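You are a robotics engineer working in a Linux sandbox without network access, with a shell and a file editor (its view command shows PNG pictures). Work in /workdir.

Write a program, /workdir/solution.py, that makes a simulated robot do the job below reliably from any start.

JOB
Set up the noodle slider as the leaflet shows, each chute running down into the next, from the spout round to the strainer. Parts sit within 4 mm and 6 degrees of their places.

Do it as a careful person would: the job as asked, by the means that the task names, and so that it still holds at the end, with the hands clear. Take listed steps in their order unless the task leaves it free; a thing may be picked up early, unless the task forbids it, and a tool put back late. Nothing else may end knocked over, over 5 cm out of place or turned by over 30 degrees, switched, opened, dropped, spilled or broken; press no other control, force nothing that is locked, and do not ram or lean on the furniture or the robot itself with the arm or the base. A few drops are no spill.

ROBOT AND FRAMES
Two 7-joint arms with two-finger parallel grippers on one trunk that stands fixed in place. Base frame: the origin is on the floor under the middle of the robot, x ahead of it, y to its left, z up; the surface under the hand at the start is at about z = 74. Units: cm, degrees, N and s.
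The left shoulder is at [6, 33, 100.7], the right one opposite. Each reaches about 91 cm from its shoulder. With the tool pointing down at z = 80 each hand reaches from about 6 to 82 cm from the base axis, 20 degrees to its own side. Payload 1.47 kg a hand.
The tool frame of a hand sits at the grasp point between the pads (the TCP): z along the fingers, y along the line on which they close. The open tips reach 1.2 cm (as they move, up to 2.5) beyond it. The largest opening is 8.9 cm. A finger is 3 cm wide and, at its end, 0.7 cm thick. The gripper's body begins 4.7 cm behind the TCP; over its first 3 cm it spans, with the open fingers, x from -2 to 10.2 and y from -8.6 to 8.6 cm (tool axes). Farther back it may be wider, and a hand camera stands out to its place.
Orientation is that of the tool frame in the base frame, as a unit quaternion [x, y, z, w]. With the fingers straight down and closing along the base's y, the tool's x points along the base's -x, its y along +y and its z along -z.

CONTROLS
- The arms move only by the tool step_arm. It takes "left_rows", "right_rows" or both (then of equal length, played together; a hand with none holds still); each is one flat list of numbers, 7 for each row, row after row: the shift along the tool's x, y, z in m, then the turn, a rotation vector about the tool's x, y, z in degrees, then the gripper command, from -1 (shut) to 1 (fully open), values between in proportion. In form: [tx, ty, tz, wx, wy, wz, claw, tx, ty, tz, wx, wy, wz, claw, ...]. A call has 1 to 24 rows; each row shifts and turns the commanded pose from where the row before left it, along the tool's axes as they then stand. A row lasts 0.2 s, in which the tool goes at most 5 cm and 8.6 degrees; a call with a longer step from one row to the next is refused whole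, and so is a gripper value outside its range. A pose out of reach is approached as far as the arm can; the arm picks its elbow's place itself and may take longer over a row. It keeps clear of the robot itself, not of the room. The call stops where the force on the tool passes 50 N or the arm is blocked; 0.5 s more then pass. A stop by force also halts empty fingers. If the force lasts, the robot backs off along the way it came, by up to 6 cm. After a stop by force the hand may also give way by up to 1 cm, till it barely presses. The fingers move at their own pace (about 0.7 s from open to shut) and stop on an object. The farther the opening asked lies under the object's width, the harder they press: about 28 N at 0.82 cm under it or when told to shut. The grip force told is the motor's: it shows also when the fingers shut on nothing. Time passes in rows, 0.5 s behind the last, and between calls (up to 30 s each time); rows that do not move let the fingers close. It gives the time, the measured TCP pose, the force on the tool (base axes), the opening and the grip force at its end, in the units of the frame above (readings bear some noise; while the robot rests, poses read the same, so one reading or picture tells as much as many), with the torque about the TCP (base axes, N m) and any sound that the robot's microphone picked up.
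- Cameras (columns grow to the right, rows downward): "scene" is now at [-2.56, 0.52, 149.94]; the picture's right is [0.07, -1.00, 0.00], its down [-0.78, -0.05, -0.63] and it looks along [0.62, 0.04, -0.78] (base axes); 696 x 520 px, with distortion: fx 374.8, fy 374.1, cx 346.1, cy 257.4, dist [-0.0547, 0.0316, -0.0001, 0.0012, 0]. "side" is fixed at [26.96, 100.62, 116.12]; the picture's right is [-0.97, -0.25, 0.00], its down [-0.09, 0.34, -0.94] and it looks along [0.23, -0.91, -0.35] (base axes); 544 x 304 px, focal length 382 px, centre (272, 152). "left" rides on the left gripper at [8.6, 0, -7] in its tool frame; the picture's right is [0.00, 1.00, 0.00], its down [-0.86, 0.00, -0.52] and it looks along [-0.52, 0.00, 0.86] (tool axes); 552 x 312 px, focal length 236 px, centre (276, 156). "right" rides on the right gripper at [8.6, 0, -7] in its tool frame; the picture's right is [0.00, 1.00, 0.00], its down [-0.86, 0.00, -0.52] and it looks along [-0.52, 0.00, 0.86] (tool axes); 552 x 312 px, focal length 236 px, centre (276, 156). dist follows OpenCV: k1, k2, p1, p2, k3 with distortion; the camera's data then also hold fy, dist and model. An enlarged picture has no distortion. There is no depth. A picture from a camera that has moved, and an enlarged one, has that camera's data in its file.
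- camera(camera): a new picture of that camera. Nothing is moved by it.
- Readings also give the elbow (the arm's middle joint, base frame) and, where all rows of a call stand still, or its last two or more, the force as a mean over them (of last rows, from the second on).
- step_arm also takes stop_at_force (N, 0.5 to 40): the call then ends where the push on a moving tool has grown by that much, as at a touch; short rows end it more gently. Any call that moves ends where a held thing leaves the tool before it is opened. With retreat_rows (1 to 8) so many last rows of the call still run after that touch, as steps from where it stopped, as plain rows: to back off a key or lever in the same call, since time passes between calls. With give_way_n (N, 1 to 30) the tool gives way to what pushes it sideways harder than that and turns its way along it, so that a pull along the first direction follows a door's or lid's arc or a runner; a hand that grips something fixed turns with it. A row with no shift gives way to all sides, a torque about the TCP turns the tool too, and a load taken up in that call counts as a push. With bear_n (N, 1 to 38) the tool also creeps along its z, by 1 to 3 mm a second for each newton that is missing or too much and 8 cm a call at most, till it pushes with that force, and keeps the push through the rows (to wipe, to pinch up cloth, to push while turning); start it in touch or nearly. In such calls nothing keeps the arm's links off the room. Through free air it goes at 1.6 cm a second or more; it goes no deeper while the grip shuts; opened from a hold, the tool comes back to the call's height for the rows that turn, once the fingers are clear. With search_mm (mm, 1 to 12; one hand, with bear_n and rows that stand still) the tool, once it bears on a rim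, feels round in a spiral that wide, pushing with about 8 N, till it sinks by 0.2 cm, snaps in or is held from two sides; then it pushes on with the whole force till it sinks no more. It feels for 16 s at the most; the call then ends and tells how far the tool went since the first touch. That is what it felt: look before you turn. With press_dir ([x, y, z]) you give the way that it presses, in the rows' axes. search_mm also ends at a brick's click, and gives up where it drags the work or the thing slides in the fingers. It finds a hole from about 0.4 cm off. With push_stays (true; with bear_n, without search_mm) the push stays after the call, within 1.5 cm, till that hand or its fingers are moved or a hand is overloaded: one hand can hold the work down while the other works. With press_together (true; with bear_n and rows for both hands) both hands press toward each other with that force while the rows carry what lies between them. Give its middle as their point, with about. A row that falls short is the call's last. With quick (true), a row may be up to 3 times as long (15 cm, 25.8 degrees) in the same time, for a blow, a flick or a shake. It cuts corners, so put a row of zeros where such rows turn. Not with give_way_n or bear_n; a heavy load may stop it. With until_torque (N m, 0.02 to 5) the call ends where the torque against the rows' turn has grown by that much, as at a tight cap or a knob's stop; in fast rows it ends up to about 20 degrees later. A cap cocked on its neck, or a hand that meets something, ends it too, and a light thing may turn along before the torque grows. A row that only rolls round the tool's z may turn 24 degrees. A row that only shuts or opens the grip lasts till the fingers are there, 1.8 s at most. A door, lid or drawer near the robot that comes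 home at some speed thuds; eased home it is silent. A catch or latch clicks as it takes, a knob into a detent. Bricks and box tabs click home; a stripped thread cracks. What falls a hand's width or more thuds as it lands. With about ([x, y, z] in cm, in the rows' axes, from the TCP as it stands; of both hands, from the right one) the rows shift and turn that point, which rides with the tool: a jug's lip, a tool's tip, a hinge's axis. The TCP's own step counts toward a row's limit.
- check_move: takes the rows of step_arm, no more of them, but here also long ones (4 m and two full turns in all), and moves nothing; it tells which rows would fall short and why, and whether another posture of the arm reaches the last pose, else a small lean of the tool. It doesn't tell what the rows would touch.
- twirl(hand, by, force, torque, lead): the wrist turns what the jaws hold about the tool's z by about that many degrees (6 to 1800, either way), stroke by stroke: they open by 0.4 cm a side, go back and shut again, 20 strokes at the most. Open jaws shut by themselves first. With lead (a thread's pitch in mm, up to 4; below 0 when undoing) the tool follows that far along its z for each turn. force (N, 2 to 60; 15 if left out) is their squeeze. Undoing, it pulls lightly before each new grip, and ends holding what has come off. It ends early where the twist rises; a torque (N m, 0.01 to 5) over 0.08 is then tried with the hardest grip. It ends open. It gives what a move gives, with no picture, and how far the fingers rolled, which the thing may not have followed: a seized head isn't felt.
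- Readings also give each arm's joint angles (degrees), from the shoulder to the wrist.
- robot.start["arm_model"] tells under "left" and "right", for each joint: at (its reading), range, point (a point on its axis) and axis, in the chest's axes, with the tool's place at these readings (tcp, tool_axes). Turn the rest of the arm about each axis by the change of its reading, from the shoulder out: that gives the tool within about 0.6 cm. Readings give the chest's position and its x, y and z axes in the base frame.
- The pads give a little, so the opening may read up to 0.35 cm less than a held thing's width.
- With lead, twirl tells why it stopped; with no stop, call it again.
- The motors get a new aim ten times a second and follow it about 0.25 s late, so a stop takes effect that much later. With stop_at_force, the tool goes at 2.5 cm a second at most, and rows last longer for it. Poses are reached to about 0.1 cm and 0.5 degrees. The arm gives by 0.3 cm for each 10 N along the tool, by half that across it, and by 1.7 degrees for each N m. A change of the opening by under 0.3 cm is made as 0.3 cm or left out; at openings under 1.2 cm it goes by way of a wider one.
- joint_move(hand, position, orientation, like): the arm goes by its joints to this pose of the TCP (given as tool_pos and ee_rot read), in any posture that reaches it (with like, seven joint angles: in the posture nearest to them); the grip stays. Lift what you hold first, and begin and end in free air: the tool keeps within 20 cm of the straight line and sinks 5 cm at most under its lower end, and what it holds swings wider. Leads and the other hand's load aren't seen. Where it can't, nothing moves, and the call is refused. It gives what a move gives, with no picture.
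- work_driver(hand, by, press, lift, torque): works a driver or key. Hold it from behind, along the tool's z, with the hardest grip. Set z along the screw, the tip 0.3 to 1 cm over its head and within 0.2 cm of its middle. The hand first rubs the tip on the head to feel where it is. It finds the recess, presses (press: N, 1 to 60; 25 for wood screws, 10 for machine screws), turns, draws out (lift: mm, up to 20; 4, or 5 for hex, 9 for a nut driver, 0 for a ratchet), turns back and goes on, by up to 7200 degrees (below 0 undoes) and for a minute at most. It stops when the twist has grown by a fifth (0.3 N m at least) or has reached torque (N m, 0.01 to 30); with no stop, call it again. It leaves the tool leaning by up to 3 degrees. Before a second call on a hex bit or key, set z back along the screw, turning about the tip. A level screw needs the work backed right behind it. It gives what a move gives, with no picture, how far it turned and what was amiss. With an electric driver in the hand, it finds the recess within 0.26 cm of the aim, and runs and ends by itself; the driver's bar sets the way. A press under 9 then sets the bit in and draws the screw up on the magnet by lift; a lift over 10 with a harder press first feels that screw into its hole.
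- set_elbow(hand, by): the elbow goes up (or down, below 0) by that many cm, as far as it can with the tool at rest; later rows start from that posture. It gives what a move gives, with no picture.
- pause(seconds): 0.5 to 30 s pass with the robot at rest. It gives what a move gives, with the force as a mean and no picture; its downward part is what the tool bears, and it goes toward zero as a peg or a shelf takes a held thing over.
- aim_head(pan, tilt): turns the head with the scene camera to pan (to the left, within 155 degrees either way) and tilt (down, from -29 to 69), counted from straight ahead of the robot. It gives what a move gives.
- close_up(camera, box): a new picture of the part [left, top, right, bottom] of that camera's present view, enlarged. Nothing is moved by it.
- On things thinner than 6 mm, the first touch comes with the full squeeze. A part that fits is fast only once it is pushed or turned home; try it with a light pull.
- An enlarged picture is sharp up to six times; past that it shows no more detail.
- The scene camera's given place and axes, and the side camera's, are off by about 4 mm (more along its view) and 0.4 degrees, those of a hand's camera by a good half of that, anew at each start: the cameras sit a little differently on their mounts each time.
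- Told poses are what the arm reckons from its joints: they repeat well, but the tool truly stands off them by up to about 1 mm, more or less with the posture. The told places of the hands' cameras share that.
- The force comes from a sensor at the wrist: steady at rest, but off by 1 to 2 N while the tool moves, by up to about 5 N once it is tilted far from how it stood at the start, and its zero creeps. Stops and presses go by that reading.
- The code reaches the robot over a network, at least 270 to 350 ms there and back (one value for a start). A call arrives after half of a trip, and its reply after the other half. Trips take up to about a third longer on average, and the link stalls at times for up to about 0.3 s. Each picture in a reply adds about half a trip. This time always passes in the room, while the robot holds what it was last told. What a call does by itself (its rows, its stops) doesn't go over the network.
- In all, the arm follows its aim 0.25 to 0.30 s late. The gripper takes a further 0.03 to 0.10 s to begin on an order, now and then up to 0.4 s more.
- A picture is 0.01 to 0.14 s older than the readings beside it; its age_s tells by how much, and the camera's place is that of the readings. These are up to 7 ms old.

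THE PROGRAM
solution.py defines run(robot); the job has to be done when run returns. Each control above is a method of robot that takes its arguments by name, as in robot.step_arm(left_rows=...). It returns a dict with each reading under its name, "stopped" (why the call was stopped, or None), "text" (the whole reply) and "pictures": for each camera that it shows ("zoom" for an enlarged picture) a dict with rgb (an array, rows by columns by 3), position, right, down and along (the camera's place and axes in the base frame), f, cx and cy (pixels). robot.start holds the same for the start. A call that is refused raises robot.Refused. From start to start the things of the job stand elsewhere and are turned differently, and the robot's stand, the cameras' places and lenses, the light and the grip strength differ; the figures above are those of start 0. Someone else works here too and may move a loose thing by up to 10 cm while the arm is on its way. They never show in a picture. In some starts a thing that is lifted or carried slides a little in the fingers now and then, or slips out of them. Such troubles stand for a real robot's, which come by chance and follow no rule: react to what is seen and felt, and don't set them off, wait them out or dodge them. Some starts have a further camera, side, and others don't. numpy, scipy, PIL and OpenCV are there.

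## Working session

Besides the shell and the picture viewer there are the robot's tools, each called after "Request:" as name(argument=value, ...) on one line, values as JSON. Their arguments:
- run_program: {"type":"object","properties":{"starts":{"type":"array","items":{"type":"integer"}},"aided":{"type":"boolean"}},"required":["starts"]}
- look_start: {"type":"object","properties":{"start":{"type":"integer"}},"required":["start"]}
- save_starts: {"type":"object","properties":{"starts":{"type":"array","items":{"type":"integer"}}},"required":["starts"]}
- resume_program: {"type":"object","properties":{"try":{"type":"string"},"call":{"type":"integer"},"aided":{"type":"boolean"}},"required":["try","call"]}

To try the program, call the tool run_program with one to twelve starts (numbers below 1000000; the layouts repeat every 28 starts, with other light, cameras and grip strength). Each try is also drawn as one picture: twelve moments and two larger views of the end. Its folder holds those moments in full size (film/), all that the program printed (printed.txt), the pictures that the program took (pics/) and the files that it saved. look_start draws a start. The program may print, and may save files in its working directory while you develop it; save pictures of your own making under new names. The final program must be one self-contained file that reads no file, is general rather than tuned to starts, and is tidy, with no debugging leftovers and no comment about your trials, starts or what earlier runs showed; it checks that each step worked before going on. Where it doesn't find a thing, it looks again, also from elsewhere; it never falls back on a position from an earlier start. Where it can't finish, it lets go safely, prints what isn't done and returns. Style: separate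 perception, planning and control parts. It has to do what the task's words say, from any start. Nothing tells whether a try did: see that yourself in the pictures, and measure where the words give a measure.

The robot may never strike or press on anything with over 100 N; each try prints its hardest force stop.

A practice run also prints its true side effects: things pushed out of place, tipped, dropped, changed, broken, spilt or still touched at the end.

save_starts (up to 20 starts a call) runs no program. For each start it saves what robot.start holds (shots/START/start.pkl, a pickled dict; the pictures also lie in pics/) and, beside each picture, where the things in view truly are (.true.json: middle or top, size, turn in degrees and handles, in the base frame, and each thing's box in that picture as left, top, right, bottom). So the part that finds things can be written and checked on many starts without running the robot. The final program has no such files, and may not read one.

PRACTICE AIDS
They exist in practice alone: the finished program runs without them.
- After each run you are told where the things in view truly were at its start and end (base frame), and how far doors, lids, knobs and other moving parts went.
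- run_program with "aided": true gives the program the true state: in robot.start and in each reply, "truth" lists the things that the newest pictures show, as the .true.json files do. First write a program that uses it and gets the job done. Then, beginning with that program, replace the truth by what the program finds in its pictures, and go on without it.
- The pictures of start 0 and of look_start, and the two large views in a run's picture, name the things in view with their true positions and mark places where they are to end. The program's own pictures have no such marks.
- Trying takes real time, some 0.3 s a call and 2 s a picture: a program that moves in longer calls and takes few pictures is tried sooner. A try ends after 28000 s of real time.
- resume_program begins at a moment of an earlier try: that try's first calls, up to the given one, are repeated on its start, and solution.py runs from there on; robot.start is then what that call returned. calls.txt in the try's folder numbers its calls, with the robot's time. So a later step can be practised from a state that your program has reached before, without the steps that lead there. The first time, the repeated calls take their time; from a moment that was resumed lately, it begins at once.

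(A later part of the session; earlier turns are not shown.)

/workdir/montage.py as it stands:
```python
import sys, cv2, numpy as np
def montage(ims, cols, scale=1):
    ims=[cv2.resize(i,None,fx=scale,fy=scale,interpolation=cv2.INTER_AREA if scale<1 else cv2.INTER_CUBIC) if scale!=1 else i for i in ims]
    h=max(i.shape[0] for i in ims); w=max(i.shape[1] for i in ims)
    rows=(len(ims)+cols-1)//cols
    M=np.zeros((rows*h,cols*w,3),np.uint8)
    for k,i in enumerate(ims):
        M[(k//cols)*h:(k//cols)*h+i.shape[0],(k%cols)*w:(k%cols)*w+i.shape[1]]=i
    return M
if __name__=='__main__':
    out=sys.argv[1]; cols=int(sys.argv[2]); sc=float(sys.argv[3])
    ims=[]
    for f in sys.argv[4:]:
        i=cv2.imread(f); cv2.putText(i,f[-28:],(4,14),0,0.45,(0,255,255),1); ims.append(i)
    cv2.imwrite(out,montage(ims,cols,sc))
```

```bash
cd /workdir && cat src/40_planning.py src/50_control.py
```

```text
# ------------------------------------------------------------------ planning

SHOULDERS = {"left": np.array([6.0, 33.0, 100.7]), "right": np.array([6.0, -33.0, 100.7])}
UPPER_ARM, FOREARM = np.array([5.25, 29.3]), np.array([-7.75, 34.25])     # across and along each link
WRIST_OFFSET, TOOL_LENGTH = 7.6, 24.68
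HOVER = 7.0
FAR = 3.0


@dataclass
class Postures:
    joints: np.ndarray
    links: np.ndarray         # the elbow, the wrist and the back of the hand
    strain: np.ndarray        # 0 where the arm is at ease, over 1 where it can't hold the pose


def postures(side, tools):
    """The arm's postures, elbow up, for an array of tool poses."""
    tools = np.reshape(tools, (-1, 4, 4))
    along = tools[:, :3, 2]
    back = tools[:, :3, 3] - TOOL_LENGTH * along - SHOULDERS[side]
    (upper, fore), (kink1, kink2) = np.hypot(*np.transpose([UPPER_ARM, FOREARM])), np.arctan2(*np.transpose([UPPER_ARM, FOREARM]))
    forearm = unit(back * (1, 1, 0))
    for _ in range(10):
        wrist = back + WRIST_OFFSET * unit(np.sum(forearm * along, 1, keepdims=True) * along - forearm)
        span, outward = np.linalg.norm(wrist, axis=1), unit(wrist * (1, 1, 0))
        bend = np.arccos(np.clip((span ** 2 - upper ** 2 - fore ** 2) / (2 * upper * fore), -1, 1))
        lift = np.arccos(wrist[:, 2] / span) - np.arctan2(fore * np.sin(bend), upper + fore * np.cos(bend))
        pitch = (lift + bend - kink2)[:, None]
        forearm = np.sin(pitch) * outward + np.cos(pitch) * Z
    sideways = np.cross(Z, outward)
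    hand = np.stack([np.cross(sideways, forearm), sideways, forearm], 1) @ (tools[:, :3, :3] * (-1, -1, 1))
    mirror = -1 if side == "left" else 1
    joints = np.degrees(np.column_stack([
        mirror * np.arctan2(wrist[:, 1], wrist[:, 0]), lift - kink1, 0 * lift, bend + kink1 - kink2,
        mirror * np.arctan2(hand[:, 1, 2], hand[:, 0, 2]), np.arccos(np.clip(hand[:, 2, 2], -1, 1)),
        mirror * np.arctan2(hand[:, 2, 1], -hand[:, 2, 0])]))
    elbow = upper * (np.sin(lift)[:, None] * outward + np.cos(lift)[:, None] * Z)
    strain = np.max([0 * span, (span - (upper + fore - 6)) / 4.5, (joints[:, 3] - 155) / 18, (35 - joints[:, 5]) / 23,
                     (np.abs(joints[:, 4]) - 45) / 35, (np.abs(joints[:, 6]) - 105) / 45], axis=0)
    return Postures(joints, np.stack([elbow, wrist, back], 1) + SHOULDERS[side], strain)


def poses_between(side, start, goal, shares):
    """Tool poses on the straight way; the hand rolls the way round that the wrist allows."""
    yaws, swings = [], []
    for pose in (start, goal):
        axis = np.cross(-Z, pose[:3, 2])
        swings.append(unit(axis) * (180 - tilt_of(pose)))
        azimuth = heading(pose[:3, 3] - SHOULDERS[side])
        yaws.append(azimuth + wrap(heading((turn(-swings[-1]) @ pose)[:, 0]) - azimuth))
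    shares = np.asarray(shares, float)[:, None]
    swing = Rotation.from_rotvec(swings[0] + shares * (swings[1] - swings[0]), degrees=True)
    roll = Rotation.from_rotvec((180 + yaws[0] + shares * (yaws[1] - yaws[0])) * Z, degrees=True)
    poses = np.tile(np.eye(4), (len(shares), 1, 1))
    poses[:, :3, :3] = (swing * roll).as_matrix() @ DOWN[:3, :3]
    poses[:, :3, 3] = start[:3, 3] + shares * (goal[:3, 3] - start[:3, 3])
    return poses


def sweep_between(side, start, goal):
    """How far the tool goes and turns on the straight way."""
    poses = poses_between(side, start, goal, np.linspace(0, 1, 5))
    return distance_between(start, goal), 4 * max(map(angle_between, poses, poses[1:]))


class Load:
    """The hand at some opening, with the shape that it may hold and that shape's pose in the tool frame."""

    def __init__(self, opening, shape=None, pose=None):
        self.boxes = np.concatenate([finger_boxes(opening), HAND_BOXES])
        self.opening, self.shape, self.pose = opening, shape, pose


class Obstacles:
    def __init__(self, things, table):
        self.points = np.vstack([apply(t.pose, t.kind.shape.cloud) for t in things]).astype(np.float32)
        self.table = table

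    def box_gap(self, frame, boxes):
        local = (self.points - frame[:3, 3].astype(np.float32)) @ frame[:3, :3].astype(np.float32)
        for axis in (2, 1, 0):
            local = local[(local[:, axis] > boxes[:, 0, axis].min() - FAR) & (local[:, axis] < boxes[:, 1, axis].max() + FAR)]
        outside = np.maximum(np.maximum(boxes[:, 0] - local[:, None], local[:, None] - boxes[:, 1]), 0)
        lowest = frame[2, 3] + (boxes * frame[2, :3]).min(1).sum(1).min()
        return min(lowest - self.table, np.sqrt((outside ** 2).sum(2).min(initial=FAR ** 2)))

    def link_gap(self, start, end, radius):
        lowest = min(start[2], end[2]) - radius
        points = self.points[self.points[:, 2] > lowest - FAR] - start
        share = np.clip(points @ (end - start) / np.sum((end - start) ** 2), 0, 1)
        nearest = np.linalg.norm(points - share[:, None] * (end - start), axis=1).min(initial=FAR + radius)
        return min(lowest - self.table, nearest - radius)

    def gap(self, tool, links, load):
        """The clearance of arm, hand and load, up to FAR."""
        elbow, wrist, back = links
        gaps = [self.box_gap(tool, load.boxes), self.link_gap(elbow, wrist, 7.0), self.link_gap(wrist, back, 5.5),
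                self.link_gap(back, apply(tool, (0, 0, -19)), 5.0)]
        if load.shape is not None:
            gaps.append(self.box_gap(tool @ load.pose, load.shape.boxes))
        return min(gaps)

    def least_gap(self, side, tools, load):
        return min(self.gap(tool, links, load) for tool, links in zip(tools, postures(side, tools).links))


def plan_route(side, start, goal, load, obstacles):
    """The shortest of the clear ways that rise, pass at most one via point and come down; None if none is."""
    ends = [(pose, obstacles.least_gap(side, [pose], load)) for pose in (start, goal)]
    most_strain = max(1.0, postures(side, [start, goal]).strain.max() + 0.05)
    rises = (0, 3, 6, 10, 15, 21, 28)
    nodes = [shift(z=rise) @ pose for pose in (start, goal) for rise in rises]
    middle = poses_between(side, start, goal, [0.5])[0]
    for x, y, z in itertools.product((32, 42, 52, 62), (-20, -10, 0, 10, 20), (14, 22, 30, 38, 46)):
        nodes.append(make_pose((x, middle[1, 3] + y, obstacles.table + z), middle[:3, :3]))

    @cache
    def clear(a, b):
        length, angle = sweep_between(side, nodes[a], nodes[b])
        tools = poses_between(side, nodes[a], nodes[b], np.linspace(0, 1, int(length / 1.5 + angle / 6) + 2))
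        posture = postures(side, tools)
        if posture.strain.max() > most_strain:
            return False
        for k in sorted(range(len(tools)), key=lambda k: (k % 4, -k)):
            needed = min(2.2, *(gap - 0.15 + 0.12 * max(distance_between(tools[k], end) - 2, 0) for end, gap in ends))
            if obstacles.gap(tools[k], posture.links[k], load) < needed:
                return False
        return True

    count, places = len(rises), np.array(nodes)[:, :3, 3]
    lengths = np.linalg.norm(places[:, None] - places, axis=2)
    vias = [[]] + [[k] for k in range(2 * count, len(nodes)) if postures(side, nodes[k]).strain[0] < 1]
    routes = [list(dict.fromkeys([0, up, *via, count + down, count]))
              for up in range(count) for down in range(count) for via in vias]
    for route in sorted(routes, key=lambda r: lengths[r[:-1], r[1:]].sum() + 3 * len(r) + 12 * (max(r) >= 2 * count)):
        legs = list(zip(route, route[1:]))
        if all(clear(*leg) for leg in [legs[0], legs[-1]] + legs[1:-1]):
            return [nodes[k] for k in route[1:]]
    return None


@dataclass
class Transfer:
    side: str
    thing: Thing
    grasp: Grasp
    goal: np.ndarray
    cost: float


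def straight_in(tool):
    """Tool poses on the way from the hover to a grasp."""
    return [tool @ shift(z=-back) for back in (0, 1.5, 3, 5, HOVER)]


def plan_transfers(thing, goals, obstacles, sides=tuple(SHOULDERS)):
    """Ways to take the thing and set it down at one of the goals, best first."""
    grasps, rise = thing.kind.grasps, shift(z=thing.kind.entry + 2.5)
    holds, costs = np.array([g.pose for g in grasps]), np.array([g.cost for g in grasps])

    def strains(side, pose):
        tools = pose @ holds
        return np.max([postures(side, t).strain for t in (tools, tools @ shift(z=-HOVER), rise @ tools)], axis=0)

    options = []
    for side in sides:
        taking = strains(side, thing.pose)
        for number, goal in enumerate(goals):
            setting = strains(side, goal)
            swing = abs(wrap(heading(goal[:, 0]) - heading(thing.pose[:, 0]))) / 400
            options += [(costs[k] + 2 * taking[k] ** 2 + 2 * setting[k] ** 2 + swing, side, k, number)
                        for k in np.nonzero(np.maximum(taking, setting) < 1)[0]]

    rooms = {}

    def room(side, tool, width, opening):
        key = side, tuple(np.round(tool, 2).ravel()), opening
        if key not in rooms:
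            rooms[key] = obstacles.least_gap(side, [tool], Load(width))
            if rooms[key] > 0.05:
                rooms[key] = min(rooms[key], obstacles.least_gap(side, straight_in(tool) + [rise @ tool], Load(opening)))
        return rooms[key]

    found = []
    for cost, side, k, number in sorted(options):
        if len(found) > 60 or len(found) > 3 and cost > sorted(t.cost for t in found)[3]:
            break
        grasp = grasps[k]
        setting = room(side, goals[number] @ grasp.pose, grasp.width, grasp.width + 0.3)
        taking = room(side, thing.pose @ grasp.pose, grasp.width, grasp.opening) if setting > 0.05 else 0
        if taking > 0.35:
            cost += sum(2.5 * max(1 - gap / 1.8, 0) for gap in (taking, setting))
            found.append(Transfer(side, thing, grasp, goals[number], cost))
    return sorted(found, key=lambda transfer: transfer.cost)


def plan_viewpoints(side, point, distance, count, obstacles):
    """Tool poses, as different as can be, from which the empty hand's camera looks at the point."""
    azimuth = heading(point - SHOULDERS[side])
    tools = []
    for pitch, roll in itertools.product((10, -5, 25, 40), (0, 45, -45, 95, -95)):
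        camera = shift(*point) @ turn(Z, azimuth + 180 + roll) @ turn(Y, CAMERA_PITCH - pitch) @ DOWN
        camera[:3, :3] = (camera @ CAMERA_MOUNT)[:3, :3]
        tool = camera @ shift(z=-distance) @ invert(CAMERA_MOUNT)
        if postures(side, tool).strain[0] < 0.7 and obstacles.least_gap(side, [tool], Load(8.8)) > 2.5:
            tools.append(tool)
    chosen = tools[:1]
    while len(chosen) < min(count, len(tools)):
        chosen.append(max(tools, key=lambda tool: min(
            angle_between(tool, other) + 3 * distance_between(tool @ CAMERA_MOUNT, other @ CAMERA_MOUNT) for other in chosen)))
    return sorted(chosen, key=lambda tool: postures(side, tool).joints[0, 6])


def plan_glances(side, tool, load, landmarks, obstacles, bodies):
    """Two tool poses beside the given one from which the camera sees the landmarks past the load."""
    options = []
    for x, y, z in itertools.product((-6, -3, 0, 3, 6), (-7, -4.5, 0, 4.5, 7), (0, 4, 8)):
        pose = shift(z=z) @ turn(Z, heading(tool[:, 1]) - 90) @ shift(x, y)
        pose = shift(*pose[:3, 3]) @ tool
        to_camera = invert(pose @ CAMERA_MOUNT)
        seen = apply(to_camera, landmarks)
        rays = seen / seen[:, 2:]
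        screens = [(load.shape, pose @ load.pose), (finger_shape(load.opening), pose), *bodies]
        depths = cast_rays(rays, [(shape, to_camera @ place) for shape, place in screens])[0]
        share = np.mean((depths > seen[:, 2] - 0.3) & (np.abs(rays[:, :2]) < (1.05, 0.58)).all(1) & (seen[:, 2] > 0))
        options.append((share - 0.012 * np.linalg.norm(seen.mean(0)), pose))
    usable = (option for option in sorted(options, key=lambda option: -option[0])
              if postures(side, option[1]).strain[0] < 1 and obstacles.least_gap(side, [option[1]], load) > 1.7)
    chosen = []
    for _, pose in usable:
        if all(np.linalg.norm((pose - other)[:2, 3]) > 7 for other in chosen):
            chosen.append(pose)
        if len(chosen) == 2:
            break
    return chosen


# ------------------------------------------------------------------- control

FULL_OPENING = 8.88


class Trouble(Exception):
    """A step did not go as planned."""


class Link:
    """The robot's controls and its newest readings."""

    def __init__(self, robot):
        self.robot, self.readings = robot, dict(robot.start)

    def call(self, control, **arguments):
        try:
            reply = getattr(self.robot, control)(**arguments)
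        except self.robot.Refused as refusal:
            raise Trouble(f"{control} was refused: {refusal}") from refusal
        self.readings.update(reply)
        return reply

    def tool_pose(self, side):
        return make_pose(self.readings[f"{side}_tool_pos"], Rotation.from_quat(self.readings[f"{side}_ee_rot"]).as_matrix())


class Arm:
    def __init__(self, link, side):
        self.link, self.side = link, side
        self.opening = FULL_OPENING       # as last asked for
        self.thing = None                 # what it holds,
        self.grasp = None                 # by which grasp,
        self.hold = None                  # and its pose in the tool frame

    @property
    def pose(self):
        return self.link.tool_pose(self.side)

    @property
    def width(self):
        return self.link.readings[f"{self.side}_grip_width"]

    @property
    def force(self):
        return np.array(self.link.readings[f"{self.side}_contact_force"], float)

    @property
    def load(self):
        if self.thing is None:
            return Load(max(self.opening, self.width))
        return Load(self.grasp.width, self.thing.kind.shape, self.hold)

    def play(self, poses, **options):
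        """Leads the tool through the poses, one to a row; tells why it stopped, or None."""
        claw = 2 * self.opening / FULL_OPENING - 1
        for chunk in np.array_split(np.array(poses), -(-len(poses) // 24)):
            steps = [invert(a) @ b for a, b in zip([self.pose, *chunk], chunk)]
            rows = [float(value) for step in steps for value in (*step[:3, 3] / 100, *rotation_vector(step), claw)]
            stopped = self.link.call("step_arm", **{f"{self.side}_rows": rows}, **options)["stopped"]
            if self.thing is not None and self.width < self.grasp.width - 0.7:
                name, self.thing = self.thing.name, None
                raise Trouble(f"the {name} slipped out of the fingers")
            if stopped:
                return stopped
            if distance_between(self.pose, chunk[-1]) > 1.2 or angle_between(self.pose, chunk[-1]) > 3:
                return "it fell short"
        return None

    def move(self, *waypoints, pace=3.6):
        """Goes through free air, easing in and out of each waypoint; pace is the longest row."""
        poses = []
        for start, goal in zip((self.pose, *waypoints), waypoints):
            length, angle = sweep_between(self.side, start, goal)
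            count = int(np.pi / 2 * max(length / pace, angle / 6.0)) + 1
            poses += list(poses_between(self.side, start, goal, (1 - np.cos(np.linspace(0, np.pi, count + 1)[1:])) / 2))
        stopped = self.play(poses)
        if stopped:
            raise Trouble(f"the {self.side} arm stopped: {stopped}")

    def slide(self, offset, pace, **options):
        """Shifts the tool without turning it, then rests so that the force reads true."""
        count = int(np.linalg.norm(offset) / pace) + 1
        shares = [*np.linspace(0, 1, count + 1)[1:], 1, 1]
        return self.play([shift(*share * np.asarray(offset)) @ self.pose for share in shares], **options)

    def lower_onto(self, point, target):
        """Lowers a point of the tool frame onto the target. The arm rounds steps under a millimetre,
        so each correction goes together with a step up or down."""
        for rise in (0.3, 0) * 3:
            self.slide(target + rise * Z - apply(self.pose, point), pace=0.4)
            if rise == 0 and np.linalg.norm((target - apply(self.pose, point))[:2]) < 0.035:
                return

    def feel(self, goal, force, pace):
        """Goes straight towards the goal; tells whether a touch ended the move."""
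        count = int(max(distance_between(self.pose, goal) / pace, angle_between(self.pose, goal) / 2)) + 1
        poses = poses_between(self.side, self.pose, goal, np.linspace(0, 1, count + 1)[1:])
        return self.play(poses, stop_at_force=force) is not None

    def set_opening(self, opening):
        self.opening = min(opening, FULL_OPENING)
        self.play([self.pose] * 2)

    def jump(self, goal):
        """Goes by the joints, into the posture that the planner counts on."""
        self.link.call("joint_move", hand=self.side, position=goal[:3, 3].tolist(),
                       orientation=Rotation.from_matrix(goal[:3, :3]).as_quat().tolist(),
                       like=postures(self.side, goal).joints[0].tolist())
```

```bash
cd /workdir && cat src/60_job.py; cat debug_tail.py dbg_a.py build.sh
```

```text
# ------------------------------------------------------------------- the job

TABLE = 74.0
PARKING = {side: shift(30, y, 112) @ turn(Z, 180) @ DOWN for side, y in (("left", 53), ("right", -53))}
CREDIBLE = 0.5
POKES = [[0 * X], [0 * X, *circle(0.09, 0, 6)], [*circle(0.19, 0, 10)]]


class Job:
    def __init__(self, robot):
        self.link = Link(robot)
        self.eyes = Eyes(self.link)
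        self.arms = {side: Arm(self.link, side) for side in SHOULDERS}
        self.steps = leaflet_steps()
        self.table = TABLE
        self.base, self.holder = Thing("base", BASE), Thing("pillar holder", HOLDER)
        self.things = [self.base, Thing("carton", CARTON), Thing("leaflet", LEAFLET), self.holder]
        for step in sorted(self.steps, key=lambda step: (step.kind is not CHUTE, -step.kind.shape.radius)):
            self.things.append(Thing("chute" if step.kind is CHUTE else step.name, step.kind))

    def known(self, *but):
        held = [arm.thing for arm in self.arms.values()]
        return [thing for thing in self.things if thing.pose is not None and thing not in (*but, *held)]

    def bodies(self, *but):
        """What may hide things from a camera: the known things, the fingers and what they hold."""
        return [thing.body for thing in self.known(*but)] + self.held_bodies(*but)

    def held_bodies(self, *but):
        bodies = []
        for arm in self.arms.values():
            bodies.append((finger_shape(round(arm.width, 1)), arm.pose))
            if arm.thing is not None and arm.thing not in but:
                bodies.append((arm.thing.kind.shape, arm.pose @ arm.hold))
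        return bodies

    def obstacles(self, *but):
        return Obstacles(self.known(*but), self.table)

    def travel(self, arm, goal):
        for other in self.arms.values():
            if other is not arm and goal is not PARKING[arm.side]:
                self.park(other)
        route = plan_route(arm.side, arm.pose, goal, arm.load, self.obstacles())
        if route is None:
            raise Trouble(f"the {arm.side} hand has no clear way")
        arm.move(*route)

    def park(self, arm):
        if distance_between(arm.pose, PARKING[arm.side]) > 2:
            self.travel(arm, PARKING[arm.side])

    # Finding things

    def on_table(self, point):
        if self.base.pose is None:
            return 25 < point[0] < 80 and abs(point[1]) < 40
        offset = point - self.base.centre
        return -27 < offset[0] < 47 and abs(offset[1]) < 75

    def scene_views(self):
        views = [self.eyes.view("scene")]
        middle = np.array([50, 0, self.table + 3]) if self.base.pose is None else self.base.centre
        return views + [self.eyes.view_of("scene", middle + (3, y, 0), 25) for y in (-32, 5, 38)]

    def update(self, views):
        """Checks where the known things are in these views, and searches them for the others."""
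        for thing in self.known():
            if thing.step is None:
                others = self.bodies(thing)
                fit = fit_kind(views, thing.kind, thing.pose, (0.5, 0.5, 0.1, 0.1, 0.1, 2), others, lookalikes=False)
                thing.pose = self.stood(fit.pose) if credit(views, thing.kind.shape, fit, others) > CREDIBLE else None
        self.look_for(self.things[:4], views)
        for step in self.steps:
            spare = [thing for thing in self.things if thing.kind is step.kind and thing.pose is None]
            if spare and self.base.pose is not None and not any(thing.step is step for thing in self.things):
                others = self.bodies()
                fit = fit_pose(views, step.kind.shape, self.base.pose @ step.place, (0.3, 0.3, 0.3, 0.5, 0.5, 1), others)
                if credit(views, step.kind.shape, fit, others) > CREDIBLE:
                    spare[0].pose, spare[0].step = self.base.pose @ step.place, step
        self.look_for(self.things[4:], views)

    def look_for(self, things, views):
        for thing in things:
            if thing.pose is None:
                hints = []
                if self.holder.pose is not None and thing.kind in (*PILLARS, RISER):
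                    hints = [self.holder.pose @ shift(x, 0, 2 - PEG_LENGTH) for x in np.linspace(-10.8, 10.8, 5)]
                    hints = [h for h in hints if all(distance_between(h, t.pose) > 1.5 for t in self.known(self.holder))]
                sure, pose = search(views[:1] if thing.kind.shape.radius > 17 else views[1:], thing.kind, self.table,
                                    self.on_table, self.bodies(), hints)
                thing.pose = self.stood(pose) if sure > CREDIBLE - 0.2 * (thing is self.holder) else None

    def stood(self, pose):
        return make_pose(pose[:3, 3]) @ turn(Z, heading(pose[:, 0]))

    def calibrate(self):
        """Finds the errors of the cameras' mounts, and the table's height, from views of the base."""
        poses = []
        for side, arm in self.arms.items():
            cameras, fits = [], []
            for tool in plan_viewpoints(side, self.base.centre, 31, 4, self.obstacles()):
                self.travel(arm, tool)
                view = self.eyes.view(side)
                fit = fit_pose([view], BASE.shape, self.base.pose, (0.7, 0.7, 0.5, 0.6, 0.6, 1), self.bodies(self.base))
                if fit.quality > 0.6:
                    cameras.append(view.pose)
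                    fits.append(fit)
            if len(fits) < 2:
                raise Trouble("the base doesn't show well")
            error, pose = solve_mount(cameras, fits, self.stood(self.base.pose), (1, 1, 0.15, 0.03, 0.03, 2), (0.3, 0.3))
            self.eyes.errors[side] = self.eyes.errors[side] @ error
            poses.append(pose)
            self.park(arm)
        self.base.pose = self.stood(np.mean(poses, axis=0))
        self.table = self.base.pose[2, 3]
        for thing in self.things:
            if thing.step:
                thing.pose = self.base.pose @ thing.step.place
        self.eyes.view("scene")
        view = self.eyes.view_of("scene", self.base.centre, 15)
        fit = fit_pose([view], BASE.shape, self.base.pose, (0.8, 0.8, 0.8, 0.6, 0.6, 1), self.bodies(self.base))
        if fit.quality > 0.6:
            error, _ = solve_mount([view.pose], [fit], self.base.pose, np.full(6, 0.01), (0.5, 0.45))
            self.eyes.errors["scene"] = self.eyes.errors["scene"] @ error

    def prepare(self):
        for arm in self.arms.values():
            arm.slide(max(107 - arm.pose[2, 3], 0) * Z, pace=3)
            arm.jump(PARKING[arm.side])
        self.link.call("aim_head", pan=3.0, tilt=52.0)
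        self.update(self.scene_views())
        self.calibrate()
        self.update(self.scene_views())

    # Moving parts

    def carrier_of(self, step):
        return next((thing for thing in self.things if step.carrier and thing.step is step.carrier), self.base)

    def place_of(self, step):
        """Where the part has to go: onto its carrier as that stands, turned as the leaflet shows."""
        meant, seat = self.base.pose @ step.place, self.carrier_of(step).pose @ step.seat
        return make_pose(seat[:3, 3], (meant if angle_between(meant, seat) < 1.5 else seat)[:3, :3])

    def transfers(self, thing, step, sides=tuple(SHOULDERS)):
        goals = [self.base.pose @ step.place @ symmetry for symmetry in step.kind.symmetries()]
        return plan_transfers(thing, goals, self.obstacles(thing), sides)

    def choose(self, step):
        """The loose part for this step; of like parts, the one that leaves the best choice for the other steps."""
        parts = [thing for thing in self.known() if thing.kind is step.kind and thing.step is None]
        if len(parts) < 2:
            return parts[0]
        steps = [s for s in self.steps[self.steps.index(step):] if s.kind is step.kind]
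        costs = {(part, s): min([t.cost for t in self.transfers(part, s)], default=50) for part in parts for s in steps}
        return min(itertools.permutations(parts), key=lambda order: sum(costs[pair] for pair in zip(order, steps)))[0]

    def measure(self, arm, thing, spread, lookalikes=False):
        """Fits the thing to close views from the hand; None where it isn't about where it was."""
        views, others = self.eyes.views_of(arm.side, thing.kind, thing.pose), self.bodies(thing)
        fit = fit_kind(views, thing.kind, thing.pose, spread, others, lookalikes)
        return fit.pose if credit(views, thing.kind.shape, fit, others) > 0.35 else None

    def approach(self, thing, step):
        """Brings a hand over the part, looks at it from there, and gives the transfer that suits it."""
        sides, looked_from = tuple(SHOULDERS), None
        for _ in range(5):
            transfers = self.transfers(thing, step, sides)
            if not transfers:
                raise Trouble(f"no grasp takes the {thing.name} to its place")
            if looked_from is not None:
                transfers.sort(key=lambda t: t.cost + angle_between(thing.pose @ t.grasp.pose, looked_from) / 60)
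            transfer, arm = transfers[0], self.arms[transfers[0].side]
            hover = thing.pose @ transfer.grasp.pose @ shift(z=-HOVER)
            arm.opening = transfer.grasp.opening
            if looked_from is not None and distance_between(hover, looked_from) < 2 and angle_between(hover, looked_from) < 12:
                arm.move(hover)
                return transfer
            self.travel(arm, hover)
            pose = self.measure(arm, thing, (0.35, 0.35, 0.08, 0.3, 0.3, 10), lookalikes=looked_from is None)
            if pose is None:
                raise Trouble(f"the {thing.name} isn't where it was")
            thing.pose, looked_from, sides = pose, arm.pose, (arm.side,)
        raise Trouble(f"the {thing.name} doesn't stay in its place")

    def take(self, transfer):
        arm, thing, grasp = self.arms[transfer.side], transfer.thing, transfer.grasp
        if arm.feel(thing.pose @ grasp.pose, force=6, pace=0.5):
            raise Trouble(f"the fingers met something over the {thing.name}")
        pose = self.measure(arm, thing, (0.2, 0.2, 0.1, 0.3, 0.3, 2))
        if pose is None:
            raise Trouble(f"the {thing.name} isn't between the fingers")
        thing.pose = pose
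        if distance_between(arm.pose, pose @ grasp.pose) > 0.08:
            arm.move(pose @ grasp.pose)
        arm.set_opening(0)
        if abs(arm.width - grasp.width) > 0.5:
            raise Trouble(f"the fingers didn't shut on the {thing.name}")
        arm.thing, arm.grasp, arm.hold = thing, grasp, invert(arm.pose) @ pose
        arm.move(shift(z=thing.kind.entry + 2.5) @ arm.pose, pace=0.8)

    def measure_hold(self, arm):
        kind, others = arm.thing.kind, self.bodies(arm.thing)
        views = self.eyes.views_of(arm.side, kind, arm.pose @ arm.hold)
        tool = self.eyes.tool_in(arm.side, views[0])
        spread = np.array([0.15, 0.08, 0.15, 1, 1.5, 1.5])
        near, far = (fit_pose(views, kind.shape, tool @ arm.hold, slack * spread, others, axes=tool @ shift(z=1.5))
                     for slack in (1, 3))
        fit = far if far.support > 1.1 * near.support else near
        if credit(views, kind.shape, fit, others) < 0.3:
            raise Trouble(f"the {arm.thing.name} doesn't show well in the fingers")
        arm.hold = invert(tool) @ fit.pose

    def measure_seat(self, arm, step, goal):
        """Looks past the held part at its seat, from both sides, with the hand turned as it will set it in."""
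        carrier = self.carrier_of(step)
        seat = apply(self.place_of(step), (0, 0, step.kind.entry / 2))
        corners = apply(carrier.pose, carrier.kind.shape.corners)
        landmarks = corners[np.linalg.norm(corners - seat, axis=1) < 3.8]
        above = shift(z=step.kind.entry + 2.5) @ goal @ invert(arm.hold)
        nearby = [thing.body for thing in self.known() if np.linalg.norm(thing.centre - seat) < 22]
        glances = plan_glances(arm.side, above, arm.load, landmarks, self.obstacles(), nearby)
        views = []
        for tool in sorted(glances, key=lambda tool: distance_between(tool, arm.pose)):
            self.travel(arm, tool)
            views.append(self.eyes.view_of(arm.side, seat, 4.5))
            views[-1].screens = self.held_bodies()
        spread = (0.2, 0.2, 0.15, 0.1, 0.1, 0.3 if carrier is self.base else 2)
        fit = fit_pose(views, carrier.kind.shape, carrier.pose, spread, [t.body for t in self.known(carrier)], axes=shift(*seat))
        if fit.quality < 0.4:
            raise Trouble(f"the seat for the {step.name} isn't where it was")
        carrier.pose = fit.pose

    def set_in(self, arm, step, goal):
        kind = step.kind
        self.measure_seat(arm, step, goal)
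        goal = kind.nearest(self.place_of(step), goal)
        self.measure_hold(arm)
        self.travel(arm, shift(z=kind.entry + 2.0) @ goal @ invert(arm.hold))
        arm.move(shift(z=kind.entry + 1.0) @ goal @ invert(arm.hold), pace=0.8)
        for offsets in POKES:
            self.measure_hold(arm)
            if angle_between(arm.pose @ arm.hold, goal) > 0.7:
                arm.move(shift(z=kind.entry + 1.0) @ goal @ invert(arm.hold), pace=0.8)
            for offset in offsets:
                if self.poke(arm, goal[:3, 3] + offset, kind.entry):
                    return
            arm.slide(0.7 * Z, pace=0.4)
        raise Trouble(f"the {step.name} doesn't go in")

    def poke(self, arm, target, entry):
        """Tries whether the held part's foot goes in at the target, and pushes it home if so."""
        foot = arm.hold[:3, 3]
        arm.lower_onto(foot, target + (entry + 0.25) * Z)
        unloaded = arm.force
        for level, most in ((entry - 0.35, 6.0), (-0.2, 25.0)):
            arm.slide((target[2] + level - apply(arm.pose, foot)[2]) * Z, pace=0.15, stop_at_force=most + 8)
            height = apply(arm.pose, foot)[2] - target[2]
            print("poke", round(level, 2), apply(arm.pose, foot) - target, arm.force - unloaded, arm.link.readings[arm.side + "_moment"], file=_out)
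            if height < 0.25:
                return True
            if arm.force[2] - unloaded[2] > most or height > level + 0.3:
                break
        arm.slide((entry + 0.7 - height) * Z, pace=0.4)
        return False

    def let_go(self, arm):
        thing, width = arm.thing, arm.width
        thing.pose, arm.thing = arm.pose @ arm.hold, None
        obstacles = self.obstacles(thing)
        for extra in (1.6, 1.0, 0.6, 0.4):
            if obstacles.least_gap(arm.side, straight_in(arm.pose), Load(width + extra)) > 0.3:
                break
        arm.set_opening(width + extra)
        arm.move(arm.pose @ shift(z=-2.5), arm.pose @ shift(z=-HOVER), pace=1.2)

    def miss_of(self, thing):
        """How far a mounted part is from its place, in cm and degrees."""
        place = thing.kind.nearest(self.base.pose @ thing.step.place, thing.pose)
        angle = tilt_of(thing.pose) if thing.kind.turns > 4 else angle_between(place, thing.pose)
        return np.linalg.norm(apply(place, thing.kind.shape.centre) - thing.centre), angle

    def mount(self, step):
        thing = self.choose(step)
        transfer = self.approach(thing, step)
        arm = self.arms[transfer.side]
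        self.take(transfer)
        self.set_in(arm, step, transfer.goal)
        self.let_go(arm)
        pose = self.measure(arm, thing, (0.2, 0.2, 0.3, 1, 1, 3))
        if pose is None:
            raise Trouble(f"the {step.name} isn't in its place")
        thing.pose, thing.step = thing.kind.nearest(pose, self.base.pose @ step.place), step


def run(robot):
    job = Job(robot)
    job.prepare()
    for step in job.steps:
        if not any(thing.step is step for thing in job.things):
            job.mount(step)
    for arm in job.arms.values():
        job.park(arm)


# ---- debug hooks (practice only)
import pickle as _pk, time as _tm, traceback as _tb
np.set_printoptions(precision=2, suppress=True, linewidth=200)
_LOG = []
def _wrap(cls, name, after):
    old = getattr(cls, name)
    def new(self, *a, **k):
        r = old(self, *a, **k); after(self, r, *a, **k); return r
    setattr(cls, name, new)
_N = [0]
def _saw(self, view, camera, box=None):
    _N[0] += 1; view.number = _N[0]
    cv2.imwrite(f"v{_N[0]:03d}.png", np.ascontiguousarray(view.rgb[:, :, ::-1]).astype(np.uint8))
    _LOG.append(("view", _N[0], camera, view.focal, view.middle, view.pose, view.tone, self.errors[camera].copy()))
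_wrap(Eyes, "view", _saw)
_run = run
def run(robot):
    t = _tm.time()
    try:
        _run(robot)
    except Exception:
        print(_tb.format_exc()[-350:]); _tb.print_exc(file=open("trace.txt", "w"))
    _pk.dump(_LOG, open("log.pkl", "wb"))
    print("real", round(_tm.time() - t), "cpu", round(_tm.process_time()))
_SHAPES = {"base": BASE, "holder": HOLDER, "leaflet": LEAFLET, "carton": CARTON, "riser": RISER, "cup": CUP, "strainer": STRAINER, "pump": PUMP, "chute": CHUTE, "spout": SPOUT, **{f"p{k}": p for k, p in enumerate(PILLARS)}}
def _name(shape):
    for n, k in _SHAPES.items():
        if k.shape is shape: return n
    return round(float(np.abs(shape.corners[:, 1]).min() * 2), 1)
_fit_pose = fit_pose
_last = [None]
def fit_pose(views, shape, guess, spread, others=(), axes=None):
    fit = _fit_pose(views, shape, guess, spread, others, axes)
    fit.record = dict(views=[v.number for v in views], shape=_name(shape), guess=guess, spread=spread, others=[(_name(s), p) for s, p in others],
                      screens=[[(_name(s), p) for s, p in v.screens] for v in views], axes=axes, pose=fit.pose, quality=fit.quality, support=fit.support, stage=_stage[-1])
    _LOG.append(("fit", fit.record)); _last[0] = fit
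    return fit
_credit = credit
_cr = [0]
def credit(views, shape, fit, others):
    _cr[0] = _credit(views, shape, fit, others); _last[0] = fit; fit.record["credit"] = _cr[0]
    return _cr[0]
_stage = [""]
_out = open("detail.txt", "w")
def _say(*a):
    print(*a, file=_out, flush=True)
def _staged(name):
    old = getattr(Job, name)
    def new(self, *a, **k):
        _stage.append(name)
        try: return old(self, *a, **k)
        except Trouble as t:
            _say("   !!", name, t); raise
        finally: _stage.pop()
    setattr(Job, name, new)
def _delta(a, b): return "d%s r%s" % (b[:3, 3] - a[:3, 3], rotation_vector(b @ invert(a)).round(1))
def _fitline(tag):
    f = _last[0]; r = f.record
    _say("  ", tag, "v", r["views"], "q %.2f s %.2f c %.2f" % (f.quality, f.support, r.get("credit", -1)), _delta(r["guess"], f.pose))
_calls = [0]
def _called(self, reply, control, **k):
    _calls[0] += 1
    if reply.get("stopped"): _say("   stop at call", _calls[0], reply["stopped"])
    if "truth" in reply: _LOG.append(("truth", _calls[0], reply["truth"]))
_wrap(Link, "call", _called)
def _upd(self, r, views):
    _say([(t.name[:9], None if t.pose is None else (*np.round(t.centre, 1).tolist(), round(heading(t.pose[:, 0])))) for t in self.things])
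_wrap(Job, "update", _upd)
def _cal(self, r):
    _say(*[(c, e[:3, 3], rotation_vector(e)) for c, e in self.eyes.errors.items()], self.base.pose[:3, 3], heading(self.base.pose[:, 0]))
_wrap(Job, "calibrate", _cal)
_wrap(Job, "choose", lambda self, r, step: _say("==", step.name, "call", _calls[0], "t", self.link.readings["clock"]))
_wrap(Job, "measure", lambda self, r, *a, **k: _fitline("measure"))
_wrap(Job, "measure_hold", lambda self, r, *a, **k: _fitline("hold"))
_wrap(Job, "measure_seat", lambda self, r, *a, **k: _fitline("seat"))
_wrap(Job, "approach", lambda self, t, *a: _say("   plan", t.side, "cost %.1f lean %.0f" % (t.cost, 180 - tilt_of(t.grasp.pose)), _posture(self.arms[t.side])))
def _posture(arm):
    p = postures(arm.side, arm.pose)
    return "J %s model J7 %.0f elbow off %.0f" % (np.round(arm.link.readings[arm.side + "_joint angles"]).astype(int), p.joints[0, 6], np.linalg.norm(p.links[0, 0] - arm.link.readings[arm.side + "_elbow"]))
_wrap(Job, "let_go", lambda self, r, arm: _say("   left at", _posture(arm)))
_wrap(Arm, "set_opening", lambda self, r, o: _say("   opening %.2f ->" % o, self.width, "F", self.link.readings[self.side + "_contact_force"]))
_wrap(Arm, "lower_onto", lambda self, r, point, goal: _say("   lowered", apply(self.pose, point) - goal, "call", _calls[0], self.link.readings[self.side + "_moment"]))
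_wrap(Arm, "feel", lambda self, r, goal, **k: _say("   feel", r, _delta(goal, self.pose), "F", self.link.readings[self.side + "_contact_force"], "M", self.link.readings[self.side + "_moment"]))
_wrap(Job, "mount", lambda self, r, step: _say("   MISS %.2f cm %.1f deg" % self.miss_of(next(t for t in self.things if t.step is step))))
for _n in ("update", "calibrate", "measure", "measure_hold", "measure_seat", "mount"): _staged(_n)
#!/bin/bash
cd /workdir; cat src/*.py > solution.py; for f in "$@"; do cat $f >> solution.py; done; python -c "import solution" && wc -l solution.py
```

```bash
cd /workdir && ls runs/017_start0 | grep -v '^v' ; ls runs/017_start0/film; cat runs/017_start0/printed.txt | tail -5; grep -i -c sound runs/017_start0/calls.txt; tail -5 runs/017_start0/calls.txt; cat show.py; cat dev.py; ls tmp | head -80
```

```text
calls.txt
detail.txt
film
film.png
log.pkl
pics
printed.txt
solution.py
00_206s.png
01_239s.png
02_286s.png
03_321s.png
04_377s.png
05_442s.png
06_518s.png
07_607s.png
08_711s.png
09_791s.png
10_926s.png
11_1042s.png
real 1066 cpu 45
0
581 1034.5 s step_arm
582 1034.8 s close_up
583 1035.3 s close_up
584 1039.0 s step_arm
585 1042.2 s step_arm
from dev import *
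import sys
d=sys.argv[1]; V=run_views(d); F=run_fits(d); ims=[]
for a in sys.argv[3:]:
    n=int(a); rs=[r for r in F if n in r['views'] and r['stage']!='update']
    if not rs: ims.append(overlay(V[n],[],text=a)); continue
    r=max(rs,key=lambda r:r['support']); vs,S,o=unpack(r,V)
    ims.append(overlay(V[n],[(S,r['pose'])],o,text='%d %s %s q%.2f c%.2f'%(n,r['stage'],r['shape'],r['quality'],r.get('credit',-1))))
cv2.imwrite('tmp/m1.png',montage(ims,int(sys.argv[2])))
import glob,json,pickle,time,os
for _f in sorted(glob.glob('/workdir/src/*.py')):
    if os.path.basename(_f)<os.environ.get('UPTO','99'): exec(compile(open(_f).read(),_f,'exec'))
from montage import montage
np.set_printoptions(precision=2,suppress=True,linewidth=200)
def load(f): return pickle.load(open(f,'rb'))
def undist(p):
    if 'dist' not in p: return p
    K=np.array([[p['f'],0,p['cx']-.5],[0,p['fy'],p['cy']-.5],[0,0,1]]); K2=K.copy(); K2[1,1]=p['f']
    return {**p,'rgb':cv2.undistort(p['rgb'],K,np.array(p['dist']),None,K2)}
def mkview(p,corr=np.eye(4)):
    if isinstance(p,str): p=load(p)
    p=undist(p); return View(p,camera_pose(p)@corr,table_tone(p['rgb'],TABLE_TONE))
def overlay(v,bodies,others=(),scale=1.0,text=''):
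    im=cv2.resize(np.ascontiguousarray(v.rgb[:,:,::-1].clip(0,255).astype(np.uint8)),None,fx=scale,fy=scale,interpolation=cv2.INTER_CUBIC)
    for S,T in bodies:
        pts=visible_edges(v,S,T,others)[0]
        for u in v.project(apply(T,pts)): cv2.circle(im,tuple(np.round(((u+.5)*scale-.5)*8).astype(int).tolist()),4,(255,0,255),-1,cv2.LINE_AA,3)
    cv2.putText(im,text,(4,14),0,.45,(0,255,255),1)
    return im
def truth(st):
    d={}
    for f in glob.glob(f'/workdir/shots/{st}/pics/*.true.json'):
        for t in json.load(open(f))['things']: d[(t['name'],tuple(t['centre']))]=t
    return list(d.values())
def tpose(t,S):
    return shift(t['centre'][0],t['centre'][1],t['foot_top_z'][0])@turn(Z,t['yaw'])@shift(-S.centre[0],-S.centre[1])
KINDS={'shortest pillar':PILLARS[0],'short pillar':PILLARS[1],'tall pillar':PILLARS[2],'tallest pillar':PILLARS[3],'noodle chute':CHUTE,'water pump':PUMP,'noodle strainer':STRAINER,'dipping cup':CUP,'riser pipe':RISER,'water spout':SPOUT,'slider base':BASE,'pillar holder':HOLDER,'slider leaflet':LEAFLET}
def true_things(st): return [Thing(t['name'],KINDS[t['name']],tpose(t,KINDS[t['name']].shape)) for t in truth(st)]
def run_views(d):
    out={}
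    for e in load(f'runs/{d}/log.pkl'):
        if e[0]=='view':
            _,n,cam,f,mid,pose,tone,err=e
            v=View({'rgb':cv2.imread(f'runs/{d}/v{n:03d}.png')[:,:,::-1],'f':f,'cx':mid[0]+.5,'cy':mid[1]+.5},pose,tone); v.camera=cam; v.error=err; out[n]=v
    return out
SH={"base": BASE, "holder": HOLDER, "leaflet": LEAFLET, "carton": CARTON, "riser": RISER, "cup": CUP, "strainer": STRAINER, "pump": PUMP, "chute": CHUTE, "spout": SPOUT, **{f"p{k}": p for k, p in enumerate(PILLARS)}}
def shp(n): return SH[n].shape if isinstance(n,str) else finger_shape(n)
def run_fits(d): return [e[1] for e in load(f'runs/{d}/log.pkl') if e[0]=='fit']
def unpack(r,V):
    vs=[V[n] for n in r['views']]
    for v,s in zip(vs,r['screens']): v.screens=[(shp(n),p) for n,p in s]
    return vs,shp(r['shape']),[(shp(n),p) for n,p in r['others']]
m1.png
m2.png
m3.png
```

```bash
cd /workdir && python show.py 017_start0 2 138 139 144 145 2>&1 | tail -3
```

```text
(no output)
```

View /workdir/tmp/m1.png

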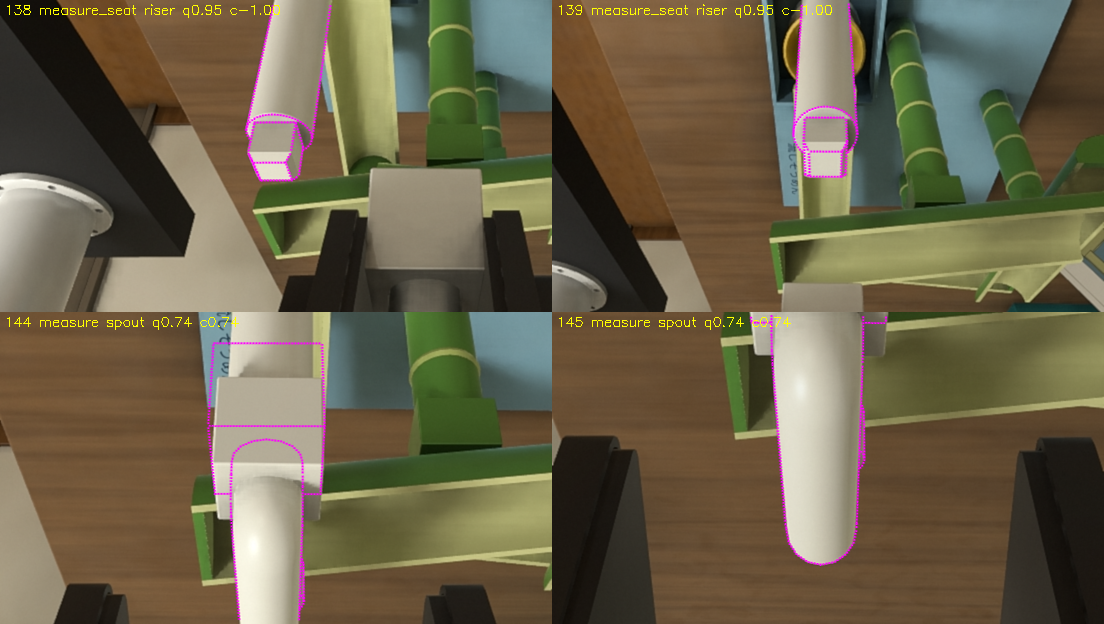

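```bash
cd /workdir && python -c "
import cv2
im=cv2.imread('runs/017_start0/film/11_1042s.png'); print(im.shape)
h,w=im.shape[:2]
cv2.imwrite('tmp/m2.png',cv2.resize(im[int(h*.3):int(h*.7),int(w*.35):int(w*.7)],None,fx=4,fy=4,interpolation=cv2.INTER_CUBIC))
"; ls runs; ls runs/017_start0/pics | tail -5; ls start0/pics; cat start0/pics/000_scene.json | head -60
```

```text
(400, 640, 3)
002_start0
003_start0
004_start0
005_start0
006_start0
007_start0
008_start0
009_start0
009_start2
010_start0
011_start0
012_start11
013_start0
014_start0
015_start0
016_start0
017_start0
629_zoom.png
637_zoom.json
637_zoom.png
638_zoom.json
638_zoom.png
000_left.json
000_left.png
000_right.json
000_right.png
000_scene.json
000_scene.png
000_side.json
000_side.png
{"position": [-2.56, 0.52, 149.94], "right": [0.0677, -0.9977, 0.0], "down": [-0.7785, -0.0528, -0.6255], "along": [0.624, 0.0424, -0.7802], "f": 374.8, "cx": 346.1, "cy": 257.4, "fy": 374.1, "dist": [-0.0547, 0.0316, -0.0001, 0.0012, 0], "model": "radial", "age_s": 0.034}
```

```bash
cd /workdir && python show.py 017_start0 2 106 107 108 109 114 115 2>&1 | tail -3
```

```text
(no output)
```

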